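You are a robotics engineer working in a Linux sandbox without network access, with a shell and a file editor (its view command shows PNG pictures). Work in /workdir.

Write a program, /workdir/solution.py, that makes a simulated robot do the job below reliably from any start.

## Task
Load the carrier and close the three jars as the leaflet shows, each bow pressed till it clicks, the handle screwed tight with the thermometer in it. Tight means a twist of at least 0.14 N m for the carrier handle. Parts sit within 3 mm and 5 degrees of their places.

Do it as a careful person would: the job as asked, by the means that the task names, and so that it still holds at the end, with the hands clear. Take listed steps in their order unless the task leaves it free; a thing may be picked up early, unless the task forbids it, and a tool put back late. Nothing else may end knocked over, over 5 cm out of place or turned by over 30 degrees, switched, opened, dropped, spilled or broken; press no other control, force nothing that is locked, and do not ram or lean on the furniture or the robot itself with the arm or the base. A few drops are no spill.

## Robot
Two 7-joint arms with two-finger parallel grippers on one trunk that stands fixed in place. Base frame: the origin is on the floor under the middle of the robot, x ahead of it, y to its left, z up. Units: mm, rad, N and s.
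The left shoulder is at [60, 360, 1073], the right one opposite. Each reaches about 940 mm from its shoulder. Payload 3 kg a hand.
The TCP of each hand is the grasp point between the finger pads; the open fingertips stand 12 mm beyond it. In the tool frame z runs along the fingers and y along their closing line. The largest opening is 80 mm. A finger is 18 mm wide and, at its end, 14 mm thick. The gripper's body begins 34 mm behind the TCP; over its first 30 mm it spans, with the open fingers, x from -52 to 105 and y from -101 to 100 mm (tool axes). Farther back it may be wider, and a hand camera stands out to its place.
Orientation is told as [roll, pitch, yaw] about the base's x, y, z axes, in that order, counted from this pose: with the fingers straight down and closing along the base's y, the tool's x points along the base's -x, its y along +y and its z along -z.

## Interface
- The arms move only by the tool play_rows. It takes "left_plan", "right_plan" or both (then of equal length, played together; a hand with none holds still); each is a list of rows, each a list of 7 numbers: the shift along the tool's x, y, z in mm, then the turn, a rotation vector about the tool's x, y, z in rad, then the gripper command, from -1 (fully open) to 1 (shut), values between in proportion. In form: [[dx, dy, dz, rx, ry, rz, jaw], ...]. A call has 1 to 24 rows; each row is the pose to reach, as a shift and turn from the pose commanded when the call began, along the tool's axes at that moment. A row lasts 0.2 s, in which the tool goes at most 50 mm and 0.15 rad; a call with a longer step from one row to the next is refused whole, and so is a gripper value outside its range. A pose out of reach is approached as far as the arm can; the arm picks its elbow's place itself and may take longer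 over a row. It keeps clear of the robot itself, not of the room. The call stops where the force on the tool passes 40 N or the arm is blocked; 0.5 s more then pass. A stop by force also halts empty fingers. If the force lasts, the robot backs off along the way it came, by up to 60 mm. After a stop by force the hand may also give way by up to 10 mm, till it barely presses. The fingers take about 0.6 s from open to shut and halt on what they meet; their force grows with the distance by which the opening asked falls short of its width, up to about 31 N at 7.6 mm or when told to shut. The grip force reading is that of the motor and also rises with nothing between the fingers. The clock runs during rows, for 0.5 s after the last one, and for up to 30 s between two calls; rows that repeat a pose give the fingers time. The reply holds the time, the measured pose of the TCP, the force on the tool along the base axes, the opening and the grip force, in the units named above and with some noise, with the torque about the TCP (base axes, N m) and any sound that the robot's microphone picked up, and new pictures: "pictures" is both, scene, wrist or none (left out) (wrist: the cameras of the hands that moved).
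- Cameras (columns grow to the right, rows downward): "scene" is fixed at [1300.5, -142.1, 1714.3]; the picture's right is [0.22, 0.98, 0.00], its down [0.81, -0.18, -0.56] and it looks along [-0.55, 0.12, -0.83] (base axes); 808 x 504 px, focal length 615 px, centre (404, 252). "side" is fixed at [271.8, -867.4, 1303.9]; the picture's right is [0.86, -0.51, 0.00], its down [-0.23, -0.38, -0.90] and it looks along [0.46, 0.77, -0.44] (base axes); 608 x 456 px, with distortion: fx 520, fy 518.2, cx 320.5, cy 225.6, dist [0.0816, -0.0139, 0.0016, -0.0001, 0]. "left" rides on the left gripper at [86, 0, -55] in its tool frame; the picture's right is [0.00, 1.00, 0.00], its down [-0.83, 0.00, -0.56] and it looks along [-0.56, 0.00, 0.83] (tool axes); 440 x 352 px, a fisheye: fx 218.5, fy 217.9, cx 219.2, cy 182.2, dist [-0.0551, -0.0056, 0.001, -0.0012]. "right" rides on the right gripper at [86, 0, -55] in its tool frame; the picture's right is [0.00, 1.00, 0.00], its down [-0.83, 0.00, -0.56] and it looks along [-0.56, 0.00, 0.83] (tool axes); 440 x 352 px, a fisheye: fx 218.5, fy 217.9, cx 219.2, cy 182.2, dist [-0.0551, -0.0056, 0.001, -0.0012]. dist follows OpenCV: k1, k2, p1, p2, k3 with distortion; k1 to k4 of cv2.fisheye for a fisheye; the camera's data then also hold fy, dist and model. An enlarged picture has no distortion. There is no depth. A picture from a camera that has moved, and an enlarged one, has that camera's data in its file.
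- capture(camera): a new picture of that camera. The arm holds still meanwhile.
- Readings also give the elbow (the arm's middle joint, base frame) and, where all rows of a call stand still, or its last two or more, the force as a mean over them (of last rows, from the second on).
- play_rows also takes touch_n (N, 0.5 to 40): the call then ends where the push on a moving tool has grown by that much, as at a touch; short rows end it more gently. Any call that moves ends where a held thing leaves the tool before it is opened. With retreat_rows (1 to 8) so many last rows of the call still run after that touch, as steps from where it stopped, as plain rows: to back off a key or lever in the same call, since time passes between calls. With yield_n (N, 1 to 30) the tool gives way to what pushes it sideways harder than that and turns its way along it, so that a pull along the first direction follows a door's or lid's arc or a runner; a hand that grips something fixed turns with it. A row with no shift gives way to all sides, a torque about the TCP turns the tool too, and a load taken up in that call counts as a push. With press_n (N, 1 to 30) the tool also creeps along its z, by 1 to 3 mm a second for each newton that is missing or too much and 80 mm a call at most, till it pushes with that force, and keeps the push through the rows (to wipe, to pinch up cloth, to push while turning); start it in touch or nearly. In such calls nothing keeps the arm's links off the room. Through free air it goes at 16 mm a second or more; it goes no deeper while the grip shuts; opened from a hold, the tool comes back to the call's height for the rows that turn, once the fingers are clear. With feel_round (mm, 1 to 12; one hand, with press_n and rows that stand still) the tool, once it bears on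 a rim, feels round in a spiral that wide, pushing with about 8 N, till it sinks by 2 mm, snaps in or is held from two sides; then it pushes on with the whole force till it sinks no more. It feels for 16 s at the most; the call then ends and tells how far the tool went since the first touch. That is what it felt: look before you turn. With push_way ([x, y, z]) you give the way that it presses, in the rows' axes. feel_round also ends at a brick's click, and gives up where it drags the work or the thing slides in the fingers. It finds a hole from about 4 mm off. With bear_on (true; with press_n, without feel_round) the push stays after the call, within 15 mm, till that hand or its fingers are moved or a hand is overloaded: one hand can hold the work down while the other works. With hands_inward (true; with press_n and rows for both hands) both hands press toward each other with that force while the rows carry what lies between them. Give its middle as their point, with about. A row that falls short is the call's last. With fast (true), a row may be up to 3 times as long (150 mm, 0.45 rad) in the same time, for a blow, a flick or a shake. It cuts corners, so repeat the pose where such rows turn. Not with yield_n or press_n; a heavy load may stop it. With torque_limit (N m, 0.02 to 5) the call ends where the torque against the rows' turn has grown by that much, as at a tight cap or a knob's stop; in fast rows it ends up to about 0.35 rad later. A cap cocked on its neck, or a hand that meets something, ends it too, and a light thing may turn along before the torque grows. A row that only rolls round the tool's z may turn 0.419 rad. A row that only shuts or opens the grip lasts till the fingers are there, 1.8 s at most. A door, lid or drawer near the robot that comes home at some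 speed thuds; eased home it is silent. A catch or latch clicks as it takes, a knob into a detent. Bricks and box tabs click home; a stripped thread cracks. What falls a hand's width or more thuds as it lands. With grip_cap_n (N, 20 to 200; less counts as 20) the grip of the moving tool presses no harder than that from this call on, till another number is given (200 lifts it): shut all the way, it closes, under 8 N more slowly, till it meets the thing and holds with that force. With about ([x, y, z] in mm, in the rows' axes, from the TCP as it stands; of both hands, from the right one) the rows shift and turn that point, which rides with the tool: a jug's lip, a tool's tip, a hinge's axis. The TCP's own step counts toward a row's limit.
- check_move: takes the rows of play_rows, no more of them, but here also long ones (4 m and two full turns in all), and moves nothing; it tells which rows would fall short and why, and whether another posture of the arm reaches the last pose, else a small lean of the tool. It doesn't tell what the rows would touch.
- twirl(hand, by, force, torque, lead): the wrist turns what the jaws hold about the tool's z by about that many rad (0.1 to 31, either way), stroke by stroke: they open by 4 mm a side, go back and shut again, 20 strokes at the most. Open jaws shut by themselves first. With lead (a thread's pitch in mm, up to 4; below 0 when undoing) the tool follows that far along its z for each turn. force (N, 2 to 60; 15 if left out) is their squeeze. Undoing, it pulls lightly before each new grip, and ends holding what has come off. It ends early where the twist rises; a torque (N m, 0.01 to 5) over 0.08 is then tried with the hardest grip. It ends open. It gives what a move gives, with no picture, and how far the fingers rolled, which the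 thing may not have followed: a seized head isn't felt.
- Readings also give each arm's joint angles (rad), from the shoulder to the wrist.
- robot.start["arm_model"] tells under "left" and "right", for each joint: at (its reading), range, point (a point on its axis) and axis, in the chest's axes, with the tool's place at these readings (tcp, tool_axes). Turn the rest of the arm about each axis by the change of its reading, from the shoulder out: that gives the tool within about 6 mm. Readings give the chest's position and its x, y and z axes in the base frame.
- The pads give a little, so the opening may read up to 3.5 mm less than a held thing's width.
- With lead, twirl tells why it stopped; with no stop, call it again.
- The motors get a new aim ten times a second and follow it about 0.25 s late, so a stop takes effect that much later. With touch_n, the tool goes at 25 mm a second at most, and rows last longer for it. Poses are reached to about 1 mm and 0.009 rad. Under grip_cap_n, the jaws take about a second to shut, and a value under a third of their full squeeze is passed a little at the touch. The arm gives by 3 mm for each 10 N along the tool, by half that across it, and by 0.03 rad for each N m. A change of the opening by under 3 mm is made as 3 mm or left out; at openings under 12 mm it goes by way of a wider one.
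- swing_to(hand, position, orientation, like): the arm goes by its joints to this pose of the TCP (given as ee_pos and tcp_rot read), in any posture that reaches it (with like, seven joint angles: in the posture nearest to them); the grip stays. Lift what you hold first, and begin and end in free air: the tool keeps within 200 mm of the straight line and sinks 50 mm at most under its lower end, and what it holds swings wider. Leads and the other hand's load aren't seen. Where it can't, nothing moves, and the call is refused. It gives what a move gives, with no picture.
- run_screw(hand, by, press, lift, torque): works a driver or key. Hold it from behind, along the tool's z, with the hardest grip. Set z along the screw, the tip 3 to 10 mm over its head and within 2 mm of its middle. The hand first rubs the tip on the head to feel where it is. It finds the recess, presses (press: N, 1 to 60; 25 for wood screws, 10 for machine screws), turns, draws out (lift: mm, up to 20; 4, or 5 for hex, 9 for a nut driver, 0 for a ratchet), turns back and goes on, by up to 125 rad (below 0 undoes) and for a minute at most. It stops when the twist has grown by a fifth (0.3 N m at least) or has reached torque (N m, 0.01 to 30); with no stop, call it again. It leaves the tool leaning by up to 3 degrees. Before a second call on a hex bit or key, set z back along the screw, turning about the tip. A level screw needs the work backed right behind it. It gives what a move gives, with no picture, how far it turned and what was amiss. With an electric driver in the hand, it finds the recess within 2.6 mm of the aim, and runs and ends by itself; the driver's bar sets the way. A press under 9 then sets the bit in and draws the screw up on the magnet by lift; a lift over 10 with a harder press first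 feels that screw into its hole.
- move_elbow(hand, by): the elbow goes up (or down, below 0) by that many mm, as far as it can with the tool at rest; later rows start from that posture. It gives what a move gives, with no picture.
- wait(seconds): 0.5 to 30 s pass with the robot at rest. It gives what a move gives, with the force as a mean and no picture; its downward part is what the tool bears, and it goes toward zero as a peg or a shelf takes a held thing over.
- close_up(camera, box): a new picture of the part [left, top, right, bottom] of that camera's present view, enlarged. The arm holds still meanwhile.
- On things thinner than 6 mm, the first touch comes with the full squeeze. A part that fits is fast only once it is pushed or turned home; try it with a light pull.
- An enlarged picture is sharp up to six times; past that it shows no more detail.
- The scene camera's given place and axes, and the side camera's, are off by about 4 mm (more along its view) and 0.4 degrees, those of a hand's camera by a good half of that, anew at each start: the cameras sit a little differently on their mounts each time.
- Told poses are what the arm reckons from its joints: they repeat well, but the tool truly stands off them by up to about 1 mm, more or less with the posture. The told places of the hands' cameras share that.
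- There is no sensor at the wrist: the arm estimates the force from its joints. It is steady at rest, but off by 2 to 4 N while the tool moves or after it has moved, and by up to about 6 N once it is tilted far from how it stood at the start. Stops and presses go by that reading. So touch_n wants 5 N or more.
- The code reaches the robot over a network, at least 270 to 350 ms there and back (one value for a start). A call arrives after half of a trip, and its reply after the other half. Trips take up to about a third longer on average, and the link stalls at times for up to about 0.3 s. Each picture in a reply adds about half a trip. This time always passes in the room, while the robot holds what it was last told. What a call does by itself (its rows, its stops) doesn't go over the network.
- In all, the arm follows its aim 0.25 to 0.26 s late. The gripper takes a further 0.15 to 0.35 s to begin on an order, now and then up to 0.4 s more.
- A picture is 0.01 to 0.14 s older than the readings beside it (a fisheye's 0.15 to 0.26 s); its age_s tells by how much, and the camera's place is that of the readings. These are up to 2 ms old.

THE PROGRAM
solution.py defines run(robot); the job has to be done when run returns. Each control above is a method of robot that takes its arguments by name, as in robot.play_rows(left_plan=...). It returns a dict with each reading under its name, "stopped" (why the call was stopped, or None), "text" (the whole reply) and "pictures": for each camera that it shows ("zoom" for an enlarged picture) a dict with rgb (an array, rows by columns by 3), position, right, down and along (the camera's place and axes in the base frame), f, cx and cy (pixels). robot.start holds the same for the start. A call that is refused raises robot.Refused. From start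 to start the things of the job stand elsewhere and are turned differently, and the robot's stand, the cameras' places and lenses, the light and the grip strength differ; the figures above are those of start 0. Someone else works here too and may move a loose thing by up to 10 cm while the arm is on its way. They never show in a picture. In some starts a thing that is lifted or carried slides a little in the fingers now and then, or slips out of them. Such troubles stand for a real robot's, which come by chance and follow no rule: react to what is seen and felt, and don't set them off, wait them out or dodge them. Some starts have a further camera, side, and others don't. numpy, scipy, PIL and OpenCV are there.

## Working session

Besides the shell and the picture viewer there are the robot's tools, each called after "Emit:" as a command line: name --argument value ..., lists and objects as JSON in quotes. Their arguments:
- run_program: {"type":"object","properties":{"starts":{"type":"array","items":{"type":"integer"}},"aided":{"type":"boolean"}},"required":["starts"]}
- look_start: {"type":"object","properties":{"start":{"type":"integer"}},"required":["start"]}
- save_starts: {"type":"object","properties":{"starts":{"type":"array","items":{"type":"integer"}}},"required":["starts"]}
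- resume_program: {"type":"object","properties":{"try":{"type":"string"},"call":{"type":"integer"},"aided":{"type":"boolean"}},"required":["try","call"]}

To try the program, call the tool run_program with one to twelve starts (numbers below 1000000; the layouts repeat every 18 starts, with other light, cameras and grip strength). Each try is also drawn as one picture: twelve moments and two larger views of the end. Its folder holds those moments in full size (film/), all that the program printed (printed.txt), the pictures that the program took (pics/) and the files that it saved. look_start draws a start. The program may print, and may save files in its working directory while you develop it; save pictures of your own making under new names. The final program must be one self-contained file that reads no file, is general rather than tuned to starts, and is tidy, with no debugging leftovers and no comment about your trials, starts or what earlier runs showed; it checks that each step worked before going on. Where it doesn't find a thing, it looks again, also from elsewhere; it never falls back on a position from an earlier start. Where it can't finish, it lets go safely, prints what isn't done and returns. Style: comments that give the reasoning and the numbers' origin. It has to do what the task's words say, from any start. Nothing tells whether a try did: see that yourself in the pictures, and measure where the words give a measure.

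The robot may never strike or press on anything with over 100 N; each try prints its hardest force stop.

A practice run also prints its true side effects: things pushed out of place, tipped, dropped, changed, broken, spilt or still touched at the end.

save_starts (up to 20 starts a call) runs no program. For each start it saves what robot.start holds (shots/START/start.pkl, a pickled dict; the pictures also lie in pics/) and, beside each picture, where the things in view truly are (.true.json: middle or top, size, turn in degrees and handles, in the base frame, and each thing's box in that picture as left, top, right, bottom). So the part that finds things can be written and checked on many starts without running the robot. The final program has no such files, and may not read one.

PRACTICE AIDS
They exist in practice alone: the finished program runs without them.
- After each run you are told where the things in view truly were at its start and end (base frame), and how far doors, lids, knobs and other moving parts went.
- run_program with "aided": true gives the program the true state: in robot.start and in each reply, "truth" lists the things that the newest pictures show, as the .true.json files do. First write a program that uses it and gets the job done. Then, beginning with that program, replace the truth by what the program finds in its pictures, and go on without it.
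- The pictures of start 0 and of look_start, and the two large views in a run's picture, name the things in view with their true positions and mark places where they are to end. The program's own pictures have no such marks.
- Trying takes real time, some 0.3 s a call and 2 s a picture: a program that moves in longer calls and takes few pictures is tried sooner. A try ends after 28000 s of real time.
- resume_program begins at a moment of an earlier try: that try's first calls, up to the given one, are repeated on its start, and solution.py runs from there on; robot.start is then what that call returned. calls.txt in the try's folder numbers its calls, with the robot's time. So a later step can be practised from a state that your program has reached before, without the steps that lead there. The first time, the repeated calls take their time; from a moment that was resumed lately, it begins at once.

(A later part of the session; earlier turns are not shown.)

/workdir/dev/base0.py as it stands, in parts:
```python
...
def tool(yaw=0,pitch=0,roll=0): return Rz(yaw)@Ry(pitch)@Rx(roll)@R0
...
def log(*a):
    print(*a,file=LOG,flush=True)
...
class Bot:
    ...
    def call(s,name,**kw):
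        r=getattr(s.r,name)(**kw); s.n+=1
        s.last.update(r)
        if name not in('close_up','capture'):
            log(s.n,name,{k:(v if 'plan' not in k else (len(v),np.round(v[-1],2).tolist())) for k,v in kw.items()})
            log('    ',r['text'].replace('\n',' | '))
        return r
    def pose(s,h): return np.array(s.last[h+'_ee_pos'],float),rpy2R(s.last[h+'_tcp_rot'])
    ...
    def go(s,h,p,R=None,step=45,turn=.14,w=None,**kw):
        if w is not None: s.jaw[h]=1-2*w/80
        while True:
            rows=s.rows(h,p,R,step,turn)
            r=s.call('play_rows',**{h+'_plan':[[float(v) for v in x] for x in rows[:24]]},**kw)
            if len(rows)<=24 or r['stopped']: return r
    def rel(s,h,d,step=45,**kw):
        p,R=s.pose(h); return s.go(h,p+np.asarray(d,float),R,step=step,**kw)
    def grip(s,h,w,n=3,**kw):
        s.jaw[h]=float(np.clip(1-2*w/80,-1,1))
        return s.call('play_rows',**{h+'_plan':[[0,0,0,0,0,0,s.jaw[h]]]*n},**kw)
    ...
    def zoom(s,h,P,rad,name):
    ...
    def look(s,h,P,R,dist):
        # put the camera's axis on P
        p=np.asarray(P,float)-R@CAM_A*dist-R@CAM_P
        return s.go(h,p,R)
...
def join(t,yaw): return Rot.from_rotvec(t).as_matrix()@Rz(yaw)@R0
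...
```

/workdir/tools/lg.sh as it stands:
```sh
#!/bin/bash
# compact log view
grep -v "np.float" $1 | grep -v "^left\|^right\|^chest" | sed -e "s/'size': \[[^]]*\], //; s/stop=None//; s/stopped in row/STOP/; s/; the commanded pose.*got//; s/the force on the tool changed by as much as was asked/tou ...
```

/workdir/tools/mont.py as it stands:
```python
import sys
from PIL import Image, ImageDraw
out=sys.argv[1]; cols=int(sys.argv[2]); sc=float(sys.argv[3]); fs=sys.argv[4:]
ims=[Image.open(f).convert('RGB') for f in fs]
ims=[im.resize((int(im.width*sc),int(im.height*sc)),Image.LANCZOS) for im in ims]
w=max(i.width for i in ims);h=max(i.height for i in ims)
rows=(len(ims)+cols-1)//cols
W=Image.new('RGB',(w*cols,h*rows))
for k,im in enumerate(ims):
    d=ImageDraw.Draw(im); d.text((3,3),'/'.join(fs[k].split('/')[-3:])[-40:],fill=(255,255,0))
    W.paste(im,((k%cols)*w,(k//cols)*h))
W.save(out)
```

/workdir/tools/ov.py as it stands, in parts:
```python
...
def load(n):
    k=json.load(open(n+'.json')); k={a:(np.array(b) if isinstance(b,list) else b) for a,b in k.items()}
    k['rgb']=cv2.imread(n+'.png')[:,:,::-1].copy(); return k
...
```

View /tmp/m.png

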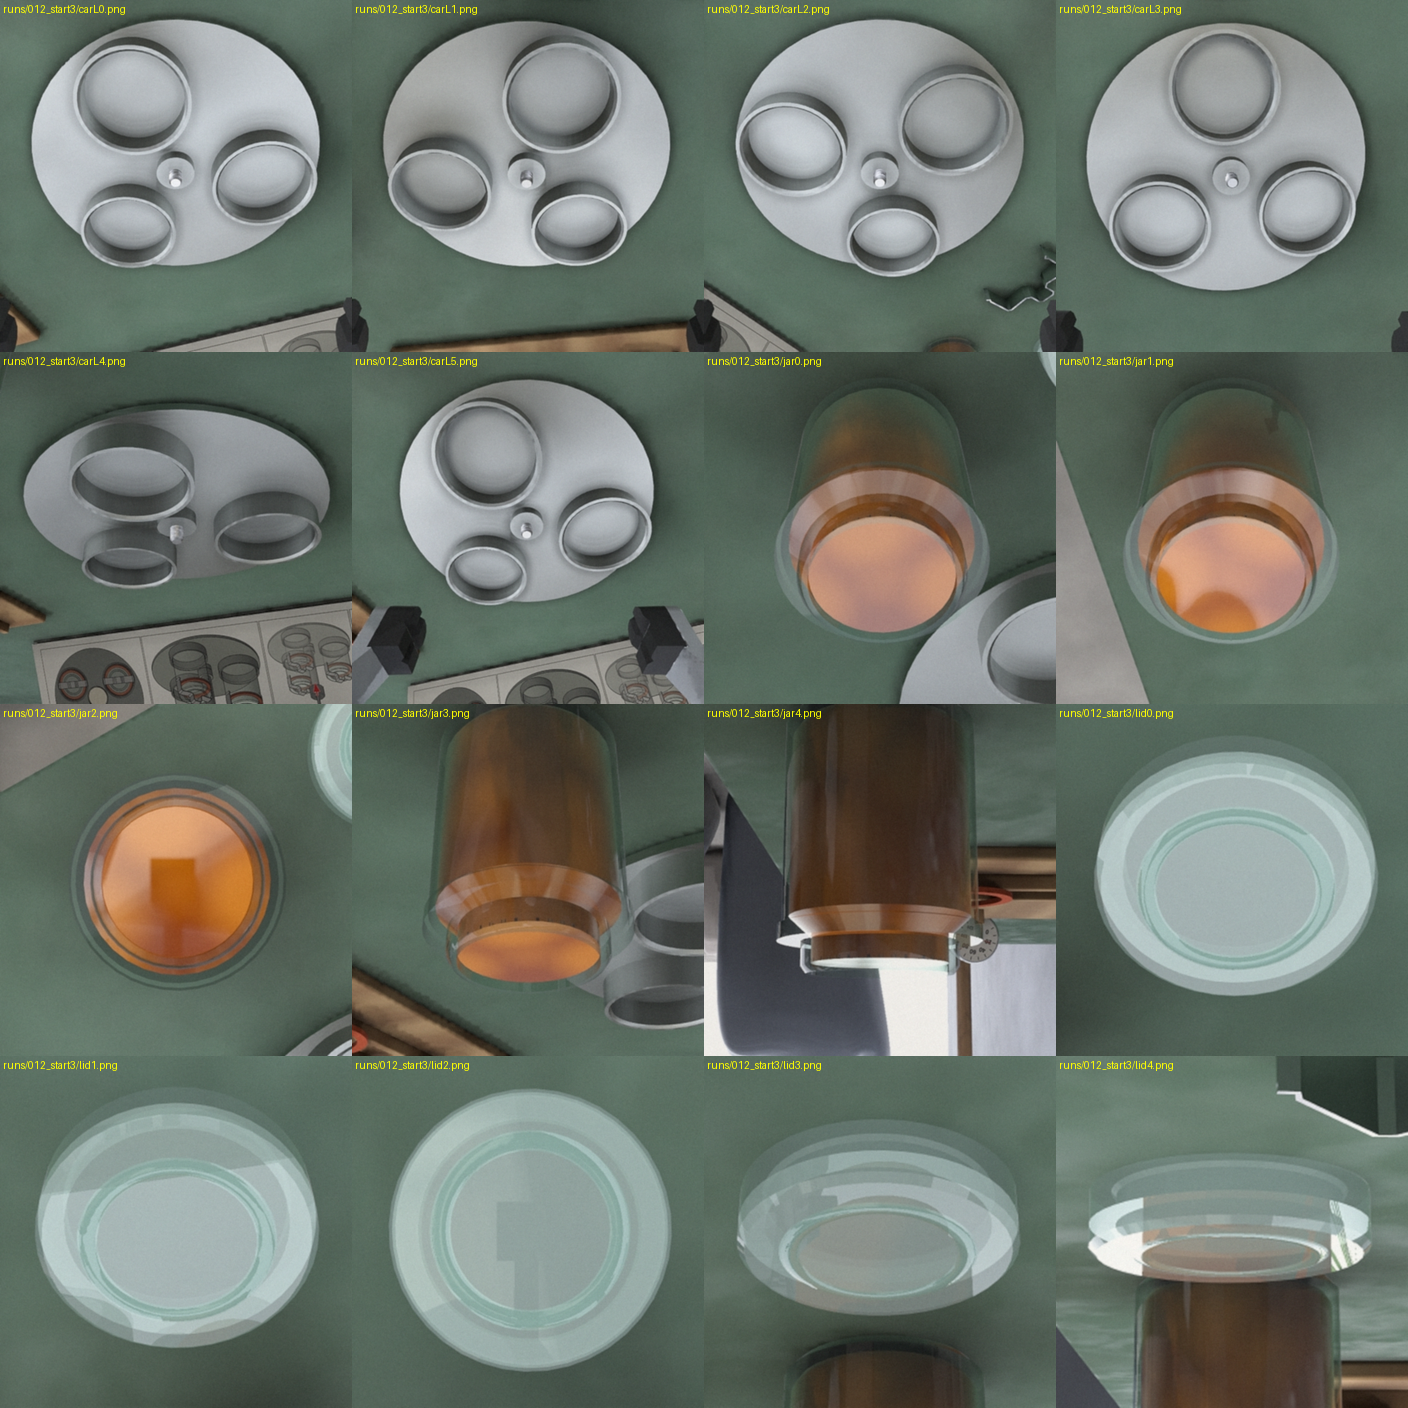

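```bash
cd /workdir && cat > dev/e11.py <<'EOF'
def run(robot):
    b=Bot(robot); L,R='left','right'
    def views(h,P,rad,name,lst):
        P=np.array(P,float)
        for i,(yaw,pitch,d) in enumerate(lst):
            b.look(h,P,tool(yaw*D,pitch*D),d); b.zoom(h,P,rad,f'{name}{i}')
    C=[746,38,755]
    r=robot.check_move(left_plan=[[0,0,-100,0,0,0,1],[-600,0,-100,0,0,0,1],[0,0,-100,0,0,3,1]]); log(r['text'],{k:v for k,v in r.items() if k!='truth'})
    b.rel(L,[0,0,150])
    b.go(L,[500,400,1000],tool())
    views(R,C,100,'carR',[(25,0,260),(100,0,290),(-30,0,290),(25,-25,300)])
    views(R,[839,-387,758],75,'han',[(0,0,220),(70,0,220),(-60,0,220),(0,15,220)])
    views(R,[651,-419,752],55,'the',[(0,0,200),(70,0,200),(-70,0,200),(0,34,200),(160,0,200)])
    views(R,[718,-258,755],190,'boa',[(0,0,380),(70,0,380)])
    b.go(R,[500,-100,950],tool(0)); b.go(L,[500,300,950],tool(-90*D,-55*D)); b.zoom(L,[520,-100,1040],150,'hand0')
    b.go(R,[500,-100,950],tool(90*D)); b.zoom(L,[500,-100,1040],150,'hand1')
    b.go(L,[500,400,1000],tool()); b.go(R,[500,-400,1000],tool())
    # slide the carrier: cups at 180, 300, 60 degrees
    G=np.array([746-58,38+31,763.]); Rr=tool(0)
    b.go(L,G+[0,0,120],Rr,w=20); b.go(L,G+[0,0,2],Rr,step=20,touch_n=8); b.grip(L,0,1)
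    b.rel(L,[60,0,0],step=8); b.rel(L,[0,40,0],step=8); b.rel(L,[0,0,3]); b.call('wait',seconds=1); b.rel(L,[0,0,-3]); b.grip(L,20,3); b.rel(L,[0,0,120])
EOF
cat dev/base0.py dev/e11.py > solution.py
```

```text
(no output)
```

Emit:
resume_program --try "012_start3" --call 33

```text
start 3: the program ran to its end; ended at 165 s after 52 calls; force stops 0; side effects: none; picture: runs/013_start3/film.png
truly, at the start (base frame, mm): jar carrier middle [746.0, 38.0, 751.0], turned 90.0 degrees; small jar of apricots middle [581.0, 15.0, 778.0], turned -28.0 degrees; rubber ring middle [630.0, -200.0, 758.0], turned -92.0 degrees; glass lid middle [578.0, 105.0, 746.0], turned -174.0 degrees; small jar of apricots middle [950.0, 321.0, 778.0], turned -126.0 degrees; rubber ring middle [720.0, -203.0, 758.0], turned -92.0 degrees; glass lid middle [743.0, 311.0, 746.0], turned -83.0 degrees; small jar of apricots middle [833.0, 250.0, 778.0], turned -88.0 degrees; rubber ring middle [810.0, -206.0, 758.0], turned -92.0 degrees; glass lid middle [798.0, 411.0, 746.0], turned -133.0 degrees; dial thermometer middle [651.0, -419.0, 752.0], turned 161.0 degrees; spring bow middle [724.0, 201.0, 746.0], turned -165.0 degrees; spring bow middle [637.0, 420.0, 746.0], turned 177.0 degrees; spring bow middle [620.0, 203.0, 746.0], turned 38.0 degrees; carrier handle middle [839.0, -387.0, 758.0], turned -152.0 degrees; draining board middle [718.0, -258.0, 765.0], turned -92.0 degrees
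truly, at the end (base frame, mm): jar carrier middle [805.0, 75.0, 751.0], turned 87.0 degrees; small jar of apricots middle [581.0, 15.0, 778.0], turned -28.0 degrees; rubber ring middle [630.0, -200.0, 758.0], turned -92.0 degrees; glass lid middle [578.0, 105.0, 746.0], turned -174.0 degrees; small jar of apricots middle [950.0, 321.0, 778.0], turned -126.0 degrees; rubber ring middle [720.0, -203.0, 758.0], turned -92.0 degrees; glass lid middle [743.0, 311.0, 746.0], turned -83.0 degrees; small jar of apricots middle [833.0, 250.0, 778.0], turned -88.0 degrees; rubber ring middle [810.0, -206.0, 758.0], turned -92.0 degrees; glass lid middle [798.0, 411.0, 746.0], turned -133.0 degrees; dial thermometer middle [651.0, -419.0, 752.0], turned 161.0 degrees; spring bow middle [724.0, 201.0, 746.0], turned -165.0 degrees; spring bow middle [637.0, 420.0, 746.0], turned 177.0 degrees; spring bow middle [620.0, 203.0, 746.0], turned 38.0 degrees; carrier handle middle [839.0, -387.0, 758.0], turned -152.0 degrees; leaflet middle [1025.0, -11.0, 873.0], turned -93.0 degrees
```

```bash
cd /workdir && head -c 1500 runs/013_start3/log.txt; tools/lg.sh runs/013_start3/log.txt 200 | tail -12; python tools/mont.py /tmp/m.png 5 0.7 runs/013_start3/carR[0-3].png runs/013_start3/han[0-3].png runs/013_start3/the[0-4].png runs/013_start3/boa[01].png runs/013_start3/hand[01].png
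```

```text
left hand would fall short: row 3 (row 3: joint 2, 7 at its end (1 is at the shoulder); short by 51.0 mm and 0.262 rad; another posture of the arm reaches the last pose) {'stopped': None, 'text': 'left hand would fall short: row 3 (row 3: joint 2, 7 at its end (1 is at the shoulder); short by 51.0 mm and 0.262 rad; another posture of the arm reaches the last pose)', 'left hand would fall short': 'row 3 (row 3: joint 2, 7 at its end (1 is at the shoulder); short by 51.0 mm and 0.262 rad; another posture of the arm reaches the last pose)', 'pictures': {}}
2 play_rows {'left_plan': (4, [-100.37, 0.56, -111.47, 0.0, -0.0, -0.0, -1.0])}
     t=56.5 p=[577.3, 255.4, 976.5] rot=[0.005, -0.73, -1.566] F=[0.1, -1.1, 1.0] T=[0.17, -0.07, -0.03] w=80.0 g=0.2 stop=None 
3 play_rows {'left_plan': (17, [91.51, -75.94, -114.66, -0.57, 0.58, -1.49, -1.0])}
     t=60.7 p=[501.0, 400.1, 999.7] rot=[0.0, 0.003, -0.004] F=[2.1, 0.9, 1.8] T=[-0.17, 0.24, 0.0] w=80.0 g=0.0 stop=None 
4 play_rows {'right_plan': (11, [-191.34, 411.82, 85.01, 0.0, 0.0, -0.44, -1.0])}
     t=63.8 p=[691.1, 12.9, 915.0] rot=[-0.002, 0.007, 0.438] F=[0.1, 1.2, -2.0] T=[-0.21, 0.03, -0.06] w=80.0 g=0.0 stop=None 
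carR0 [np.float64(135.0841294900582), np.float64(99.03488364410151), np.float64(302.92157510495224), np.float64(266.87232925899553)] 2.30 times; it has an f, cx and cy of its own
6 play_rows {'right_plan': (10, [-40.49, -74.81, -24.78, 0.0, 0.0, -1.31, -1.0])}
     t=67.2 p=[759.6, -38.4, 939.7] rot=[0.007, 0.0,41 play_ t=141.6 p=[500.2, -399.9, 1000.3] rot=[0.0, -0.004, 0.0] F=[-2.2, 0.6, -1.4] T=[-0.03, -0.24, 0.07] w=80.0 g=0.1 
42 play_ t=145.2 p=[687.2, 68.4, 883.7] rot=[-0.002, 0.005, -0.003] F=[-0.6, 1.2, 1.1] T=[-0.15, 0.0, -0.04] w=20.0 g=0.1 
43 play_ t=151.5 p=[687.1, 68.2, 765.0] rot=[-0.002, 0.005, -0.003] F=[0.3, 1.1, 1.0] T=[-0.29, 0.09, 0.11] w=20.0 g=0.1 
44 play_ t=153.0 p=[687.6, 68.8, 765.1] rot=[-0.002, 0.005, 0.003] F=[2.4, 1.5, 0.7] T=[-0.16, 0.25, 0.29] w=4.5 g=37.9 
45 play_ t=155.5 p=[746.2, 67.9, 764.8] rot=[0.0, 0.009, -0.007] F=[-3.6, 0.3, 1.2] T=[-0.09, 0.13, 0.04] w=4.5 g=38.0 
46 play_ t=157.4 p=[747.4, 108.8, 764.8] rot=[-0.002, 0.005, -0.007] F=[-0.6, -1.6, 2.3] T=[0.02, -0.04, -0.1] w=4.5 g=38.0 
47 play_ t=158.4 p=[747.1, 108.9, 764.9] rot=[-0.002, 0.007, -0.005] F=[0.3, -0.5, -1.7] T=[0.02, -0.07, -0.01] w=4.5 g=38.3 
48 wait t=160.3 p=[747.2, 108.9, 765.7] rot=[-0.002, 0.009, -0.005] F=[-0.9, -0.2, -2.6] T=[-0.1, 0.05, 0.0] w=4.5 g=38.1 
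 t=160.3 p=[499.6, -399.4, 999.6] rot=[-0.002, -0.004, 0.002] F=[-0.6, 0.6, -1.0] T=[-0.08, -0.17, -0.02] w=80.0 g=0.1 
49 play_ t=161.4 p=[748.2, 108.5, 764.7] rot=[-0.002, 0.005, -0.003] F=[0.3, 1.0, 1.7] T=[-0.14, 0.09, 0.0] w=4.5 g=37.9 
50 play_ t=163.2 p=[748.2, 108.6, 764.8] rot=[-0.002, 0.005, -0.003] F=[0.6, 0.6, 1.7] T=[-0.16, 0.08, 0.02] w=20.5 g=0.0 
51 play_ t=164.7 p=[747.5, 108.3, 884.2] rot=[-0.002, 0.005, -0.003] F=[2.0, 0.0, -0.1] T=[-0.06, 0.29, 0.08] w=20.5 g=0.0 
```

View /tmp/m.png

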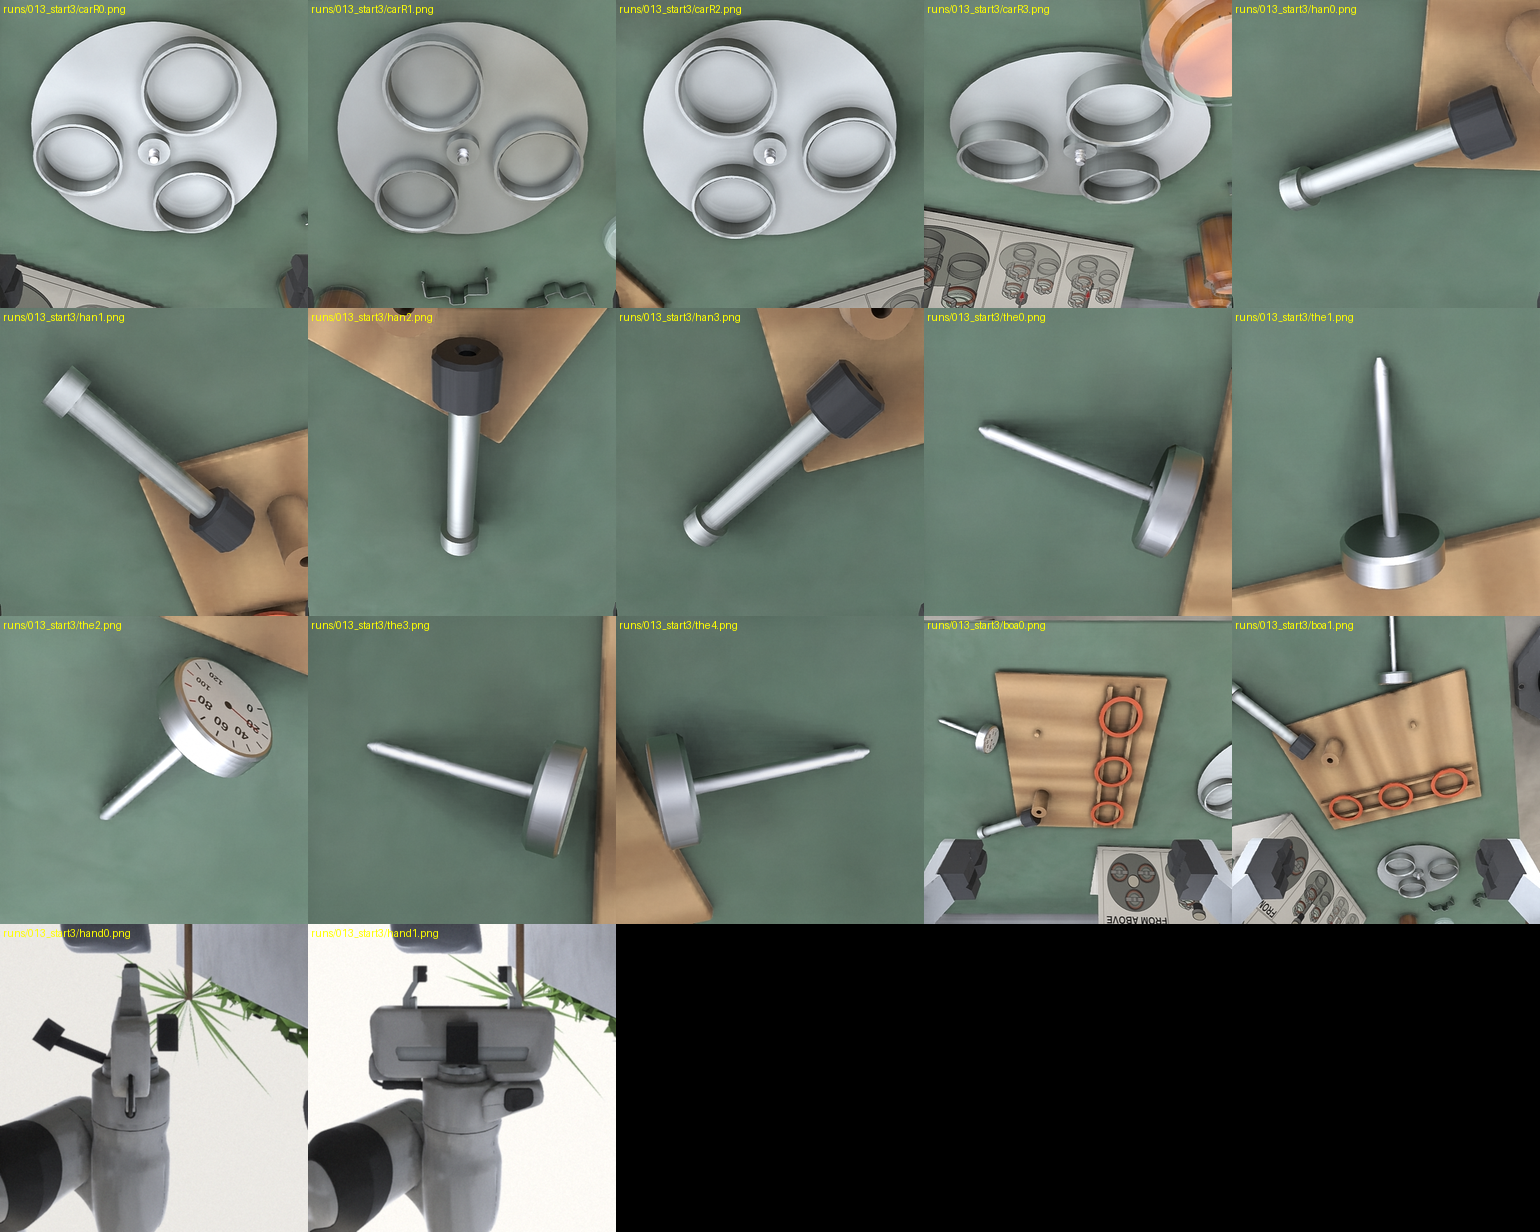

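```bash
cd /workdir && cat > tools/lay.py <<'EOF'
import json,glob,numpy as np
def things(s):
    T=[]
    for f in glob.glob(f'/workdir/shots/{s}/pics/*.true.json'):
        for t in json.load(open(f))['things']:
            if not any(u['name']==t['name'] and u['centre']==t['centre'] for u in T): T.append(t)
    return T
if __name__=='__main__':
    SH={'L':np.array([60,360.]),'R':np.array([60,-360.])}
    for s in range(18):
        T=things(s); out=[]
        c=[t for t in T if t['name']=='jar carrier'][0]
        for n,k in (('small jar','J'),('glass lid','L'),('spring','B'),('rubber','R'),('carrier handle','H'),('dial','T')):
            out.append(k+':'+','.join('%d%s'%min((np.linalg.norm(np.array(t['centre'][:2])-SH[h]),h) for h in SH) for t in T if t['name'].startswith(n)))
        lf=[t for t in T if 'leaf' in t['name']]
        print(s,c['centre'][:2],' '.join(out),[(t['centre'],t['size'],t['yaw'],t['tilt']) for t in lf],set(t['name'] for t in T)-{'jar carrier','small jar of apricots','rubber ring','glass lid','dial thermometer','spring bow','carrier handle','draining board','leaflet'})
EOF
python tools/lay.py; python - <<'EOF'
import pickle
s=pickle.load(open('/workdir/shots/3/start.pkl','rb'))
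print(s.keys()); print(s['arm_model']); print({k:v for k,v in s['pictures']['left'].items() if k!='rgb'})
for i in range(18):
    s=pickle.load(open(f'/workdir/shots/{i}/start.pkl','rb')); print(i,s['chest position'],s['chest axes'],s['left_ee_pos'],s['right_ee_pos'],s['left_tcp_rot'],s['right_tcp_rot'])
EOF
```

```text
0 [787.0, -53.0] J:731L,537L,759L L:595L,836L,575L B:639L,645L,733L R:613R,701R,790R H:822R T:707R [] set()
1 [777.0, 34.0] J:539L,790L,858L L:619L,734L,634L B:513L,653L,743L R:590R,680R,771R H:597R T:835R [] set()
2 [739.0, -105.0] J:573R,607L,778L L:598L,784L,668L B:616R,590L,724L R:571R,660R,750R H:814R T:778R [] set()
3 [746.0, 38.0] J:624L,890L,780L L:577L,684L,739L B:682L,580L,581L R:592R,678R,765R H:779R T:593R [] set()
4 [776.0, 34.0] J:628L,751L,633L L:621L,571L,708L B:725L,507L,747L R:602R,685R,769R H:665R T:701R [] set()
5 [763.0, 49.0] J:642L,551L,735L L:623L,561L,826L B:532L,688L,763L R:640R,726R,814R H:540R T:712R [] set()
6 [752.0, -140.0] J:744L,601L,852L L:573R,866L,576L B:738L,666L,600L R:617R,707R,797R H:564R T:657R [] set()
7 [781.0, 24.0] J:567L,665L,766L L:540L,565L,656L B:742L,729L,827L R:649R,733R,818R H:722R T:537R [] set()
8 [750.0, 57.0] J:564L,646L,798L L:541L,784L,863L B:554L,767L,660L R:632R,717R,803R H:855R T:707R [] set()
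9 [787.0, -167.0] J:583L,863L,799L L:590R,702L,688L B:645R,693L,590L R:616R,706R,796R H:598R T:801R [] set()
10 [772.0, 41.0] J:613R,632L,750L L:532L,652L,793L B:537L,670L,531L R:652R,731R,811R H:520R T:791R [] set()
11 [750.0, 0.0] J:598R,607L,741L L:620L,704L,850L B:547L,585L,648L R:592R,680R,768R H:734R T:814R [] set()
12 [774.0, -49.0] J:608L,723L,867L L:569R,877L,595L B:584L,814L,561L R:606R,696R,785R H:780R T:511R [] set()
13 [759.0, 43.0] J:570L,712L,801L L:580L,859L,767L B:549L,534L,681L R:619R,704R,790R H:550R T:664R [] set()
14 [628.0, -94.0] J:534L,804L,635L L:663L,823R,804L B:523L,644L,731L R:587R,675R,763R H:619R T:553R [] set()
15 [795.0, -73.0] J:642R,580R,621L L:618L,716L,538L B:742L,732L,841L R:548R,637R,726R H:674R T:539R [] set()
16 [800.0, -69.0] J:670L,627R,570L L:813L,689L,751L B:524L,732L,827L R:589R,678R,767R H:750R T:750R [] set()
17 [789.0, -76.0] J:667L,657L,831L L:615R,670L,792L B:750L,664L,516L R:593R,681R,769R H:595R T:871R [] set()
dict_keys(['stopped', 'text', 'time', 'left_ee_pos', 'left_tcp_rot', 'left_wrist_force', 'left_torque', 'left_gripper_width', 'left_grip_force', 'left_joint angles', 'left_elbow', 'right_ee_pos', 'right_tcp_rot', 'right_wrist_force', 'right_torque', 'right_gripper_width', 'right_grip_force', 'right_joint angles', 'right_elbow', 'chest position', 'chest axes', 'pictures', 'arm_model'])
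{'left': {'at': [0.07749, -0.38554, 0.10716, 2.49355, 0.04712, 1.03166, 0.15237], 'range': [[-2.86234, 2.86234], [-1.72788, 1.72788], [-2.86234, 2.86234], [0.10472, 3.03687], [-2.86234, 2.86234], [-0.57596, 3.12414], [-3.64774, 2.07694]], 'point': [[60.0, 360.0, 0.0], [60.0, 360.0, 0.0], [-58.5, 369.2, 292.8], [16.6, 354.5, 323.6], [383.6, 294.1, 197.4], [383.6, 294.1, 197.4], [470.6, 280.7, 90.4]], 'axis': [[0.0, 0.0, -1.0], [0.0774, 0.997, 0.0], [0.375, -0.0291, -0.9266], [0.1759, 0.9836, 0.0403], [-0.8484, 0.1307, 0.513], [0.1521, 0.9884, -0.0002], [-0.0004, 0.0003, 1.0]], 'slides': [False, False, False, False, False, False, False], 'tcp': [470.6, 280.6, -9.6], 'tool_axes': [[-1.0, 0.0003, -0.0004], [0.0003, 1.0, -0.0003], [0.0004, -0.0003, -1.0]]}, 'right': {'at': [0.20735, 0.09058, 0.09442, 2.0176, -0.0096, 1.03376, 0.30613], 'range': [[-2.86234, 2.86234], [-1.72788, 1.72788], [-2.86234, 2.86234], [0.10472, 3.03687], [-2.86234, 2.86234], [-0.57596, 3.12414], [-3.64774, 2.07694]], 'point': [[60.0, -360.0, 0.0], [60.0, -360.0, 0.0], [88.0, -354.1, 314.7], [166.4, -329.7, 307.3], [521.5, -218.2, 181.8], [521.5, -218.2, 181.8], [605.4, -191.6, 74.8]], 'axis': [[0.0, 0.0, 1.0], [-0.2058, 0.9786, 0.0], [0.0885, 0.0186, 0.9959], [-0.2968, 0.9549, 0.0085], [0.8193, 0.2592, -0.5115], [-0.3015, 0.9535, 0.0003], [0.0, 0.0003, -1.0]], 'slides': [False, False, False, False, False, False, False], 'tcp': [605.4, -191.6, -25.2], 'tool_axes': [[-1.0, -0.0002, 0.0], [-0.0002, 1.0, 0.0003], [0.0, 0.0003, -1.0]]}}
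{'position': array([ 385.4,  279.2, 1118.9]), 'right': array([1.e-04, 1.e+00, 7.e-04]), 'down': array([ 8.272e-01, -5.000e-04,  5.619e-01]), 'along': array([ 5.619e-01,  6.000e-04, -8.272e-01]), 'f': 218.5, 'cx': 219.2, 'cy': 182.2, 'fy': 217.9, 'dist': array([-0.0551, -0.0056,  0.001 , -0.0012]), 'model': 'fisheye', 'age_s': 0.185}
0 [0.1, -0.1, 1072.9] [[1.0, 0.0, 0.0], [0.0, 1.0, 0.0], [0.0, 0.0, 1.0]] [555.3, 302.8, 1079.7] [479.6, -198.5, 1043.9] [0.0, 0.002, -0.002] [0.0, 0.0, 0.0]
1 [0.1, -0.1, 1073.2] [[1.0, -0.0002, 0.0], [0.0002, 1.0, 0.0], [0.0, 0.0, 1.0]] [485.1, 231.9, 1058.4] [636.2, -166.0, 1084.2] [0.0, 0.0, 0.0] [0.0, 0.0, 0.0]
2 [-0.1, -0.0, 1073.1] [[1.0, -0.0002, 0.0], [0.0002, 1.0, 0.0], [0.0, 0.0, 1.0]] [559.2, 175.9, 1056.9] [478.6, -254.1, 1008.1] [0.0, 0.002, 0.002] [0.0, 0.0, 0.002]
3 [-0.1, 0.1, 1073.0] [[1.0, -0.0002, 0.0], [0.0002, 1.0, 0.0], [0.0, 0.0, 1.0]] [470.7, 280.4, 1063.2] [605.4, -191.8, 1047.8] [0.0, 0.0, 0.0] [0.0, 0.0, 0.0]
4 [-0.1, -0.0, 1073.0] [[1.0, -0.0002, 0.0], [0.0002, 1.0, 0.0], [0.0, 0.0, 1.0]] [549.3, 243.3, 976.9] [631.3, -183.6, 995.6] [0.0, 0.0, -0.002] [0.0, -0.002, -0.002]
5 [-0.2, 0.0, 1073.1] [[1.0, 0.0, 0.0], [0.0, 1.0, 0.0], [0.0, 0.0, 1.0]] [563.4, 332.5, 983.6] [642.0, -172.6, 1049.3] [0.0, 0.002, 0.0] [0.0, 0.0, 0.0]
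6 [-0.0, 0.1, 1073.1] [[1.0, -0.0002, 0.0], [0.0002, 1.0, 0.0], [0.0, 0.0, 1.0]] [604.4, 142.7, 1078.2] [553.7, -345.8, 1023.0] [0.0, 0.0, -0.002] [0.0, 0.0, 0.0]
7 [-0.1, 0.1, 1073.1] [[1.0, 0.0, 0.0], [0.0, 1.0, 0.0], [0.0, 0.0, 1.0]] [472.8, 293.7, 1061.1] [591.9, -122.3, 995.0] [0.0, 0.0, 0.0] [0.0, 0.0, 0.0]
8 [0.1, -0.1, 1073.1] [[1.0, 0.0, 0.0], [0.0, 1.0, 0.0], [0.0, 0.0, 1.0]] [498.3, 316.4, 1062.3] [498.1, -152.7, 1002.1] [0.0, 0.0, 0.0] [0.0, 0.0, 0.002]
9 [0.1, -0.2, 1073.0] [[1.0, -0.0002, 0.0], [0.0002, 1.0, 0.0], [0.0, 0.0, 1.0]] [553.8, 156.3, 975.6] [447.6, -303.8, 1079.6] [0.0, 0.0, 0.0] [0.0, 0.0, -0.002]
10 [0.0, -0.1, 1073.1] [[1.0, 0.0, 0.0], [0.0, 1.0, 0.0], [0.0, 0.0, 1.0]] [477.9, 190.8, 1065.1] [557.7, -186.6, 981.7] [0.0, -0.002, -0.002] [0.0, 0.0, 0.0]
11 [0.0, 0.0, 1073.0] [[1.0, -0.0002, 0.0], [0.0002, 1.0, 0.0], [0.0, 0.0, 1.0]] [606.0, 334.3, 1020.1] [578.2, -222.3, 1007.5] [0.0, -0.002, 0.001] [0.0, -0.002, 0.0]
12 [-0.2, -0.1, 1073.2] [[1.0, 0.0, 0.0], [0.0, 1.0, 0.0], [0.0, 0.0, 1.0]] [581.8, 217.3, 1027.3] [551.0, -271.4, 1070.2] [0.0, 0.0, 0.0] [0.0, 0.0, 0.0]
13 [-0.0, -0.2, 1073.1] [[1.0, 0.0, 0.0], [0.0, 1.0, 0.0], [0.0, 0.0, 1.0]] [435.6, 275.4, 988.6] [650.1, -180.7, 1059.1] [0.002, 0.004, 0.0] [0.0, 0.0, 0.0]
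14 [-0.0, 0.1, 1073.3] [[1.0, 0.0, 0.0], [0.0, 1.0, 0.0], [0.0, 0.0, 1.0]] [625.2, 212.8, 1029.6] [543.3, -330.9, 1058.5] [0.0, 0.0, 0.001] [0.0, 0.002, 0.0]
15 [0.1, 0.0, 1073.0] [[1.0, -0.0002, 0.0], [0.0002, 1.0, 0.0], [0.0, 0.0, 1.0]] [554.4, 257.7, 1069.6] [513.0, -273.3, 1037.2] [0.0, 0.002, -0.002] [0.0, 0.0, 0.0]
16 [0.1, -0.0, 1073.0] [[1.0, -0.0002, 0.0], [0.0002, 1.0, 0.0], [0.0, 0.0, 1.0]] [511.5, 179.2, 990.0] [486.9, -246.1, 1007.6] [0.0, 0.0, 0.0] [0.0, 0.0, 0.0]
17 [-0.1, -0.0, 1072.8] [[1.0, -0.0002, 0.0], [0.0002, 1.0, 0.0], [0.0, 0.0, 1.0]] [500.7, 238.4, 992.2] [594.2, -305.4, 996.9] [0.0, 0.0, 0.0] [0.0, 0.0, 0.0]
```

```bash
cd /workdir && cat > dev/e12.py <<'EOF'
def run(robot):
    b=Bot(robot); h='right'
    def show(tag):
        p,R=b.pose(h); c,C=b.cmd(h)
        print(tag,'cmd',np.round(c-P0,2),'got',np.round(p-P0,2),'err',np.round(p-c,2),'rot',np.round(Rot.from_matrix(R@C.T).as_rotvec()*1000,0),file=OUT,flush=True)
    OUT=open('servo.txt','w')
    for P0,yaw in ((np.array([700,-50,900.]),20),(np.array([640,60,900.]),120)):
        R=tool(yaw*D)
        b.go(h,P0+[0,0,60],R); show('arrive'); b.go(h,P0,R); show('down')
        b.call('wait',seconds=2); show('wait')
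        for ax in range(3):
            for d in (.4,.4,.4,.4,-.4,-.4,-.4,-.4):
                v=np.zeros(3); v[ax]=d; b.rel(h,v); show(f'step{ax}')
        # correction with a hop
        for T in ([0,0,0],[.7,-.5,0],[-.6,.9,0]):
            T=P0+np.array(T)
            for i in range(3):
                p,_=b.pose(h); c,C=b.cmd(h); d=C.T@(T-p); up=C.T@np.array([0,0,4.])
                rows=[[*(d+up),0,0,0,b.jaw[h]],[*(d+up),0,0,0,b.jaw[h]],[*d,0,0,0,b.jaw[h]]]
                b.call('play_rows',**{h+'_plan':[[float(v) for v in r] for r in rows]}); b.c[h]=(c+T-p,C); show(f'hop {T-P0}')
        for T in ([0,0,0],[.7,-.5,0],[-.6,.9,0]):
            T=P0+np.array(T)
            for i in range(3):
                p,_=b.pose(h); c,C=b.cmd(h); d=C.T@(T-p); up=C.T@np.array([-3,3,4.])
                rows=[[*(d+up),0,0,0,b.jaw[h]],[*(d+up),0,0,0,b.jaw[h]],[*d,0,0,0,b.jaw[h]]]
                b.call('play_rows',**{h+'_plan':[[float(v) for v in r] for r in rows]}); b.c[h]=(c+T-p,C); show(f'slant {T-P0}')
EOF
cat dev/base0.py dev/e12.py > solution.py
```

```text
(no output)
```

Emit:
run_program --starts '[3]'

```text
start 3: the program ran to its end; ended at 117 s after 90 calls; force stops 0; side effects: none; picture: runs/014_start3/film.png
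truly, at the start (base frame, mm): jar carrier middle [746.0, 38.0, 751.0], turned 90.0 degrees; small jar of apricots middle [581.0, 15.0, 778.0], turned -28.0 degrees; rubber ring middle [630.0, -200.0, 758.0], turned -92.0 degrees; glass lid middle [578.0, 105.0, 746.0], turned -174.0 degrees; small jar of apricots middle [950.0, 321.0, 778.0], turned -126.0 degrees; rubber ring middle [720.0, -203.0, 758.0], turned -92.0 degrees; glass lid middle [743.0, 311.0, 746.0], turned -83.0 degrees; small jar of apricots middle [833.0, 250.0, 778.0], turned -88.0 degrees; rubber ring middle [810.0, -206.0, 758.0], turned -92.0 degrees; glass lid middle [798.0, 411.0, 746.0], turned -133.0 degrees; dial thermometer middle [651.0, -419.0, 752.0], turned 161.0 degrees; spring bow middle [724.0, 201.0, 746.0], turned -165.0 degrees; spring bow middle [637.0, 420.0, 746.0], turned 177.0 degrees; spring bow middle [620.0, 203.0, 746.0], turned 38.0 degrees; carrier handle middle [839.0, -387.0, 758.0], turned -152.0 degrees; draining board middle [718.0, -258.0, 765.0], turned -92.0 degrees
truly, at the end (base frame, mm): jar carrier middle [746.0, 38.0, 751.0], turned 90.0 degrees; small jar of apricots middle [581.0, 15.0, 778.0], turned -28.0 degrees; rubber ring middle [630.0, -200.0, 758.0], turned -92.0 degrees; glass lid middle [578.0, 105.0, 746.0], turned -174.0 degrees; small jar of apricots middle [950.0, 321.0, 778.0], turned -126.0 degrees; rubber ring middle [720.0, -203.0, 758.0], turned -92.0 degrees; glass lid middle [743.0, 311.0, 746.0], turned -83.0 degrees; small jar of apricots middle [833.0, 250.0, 778.0], turned -88.0 degrees; rubber ring middle [810.0, -206.0, 758.0], turned -92.0 degrees; glass lid middle [798.0, 411.0, 746.0], turned -133.0 degrees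; dial thermometer middle [651.0, -419.0, 752.0], turned 161.0 degrees; spring bow middle [724.0, 201.0, 746.0], turned -165.0 degrees; spring bow middle [637.0, 420.0, 746.0], turned 177.0 degrees; spring bow middle [620.0, 203.0, 746.0], turned 38.0 degrees; carrier handle middle [839.0, -387.0, 758.0], turned -152.0 degrees; draining board middle [718.0, -258.0, 765.0], turned -92.0 degrees
```

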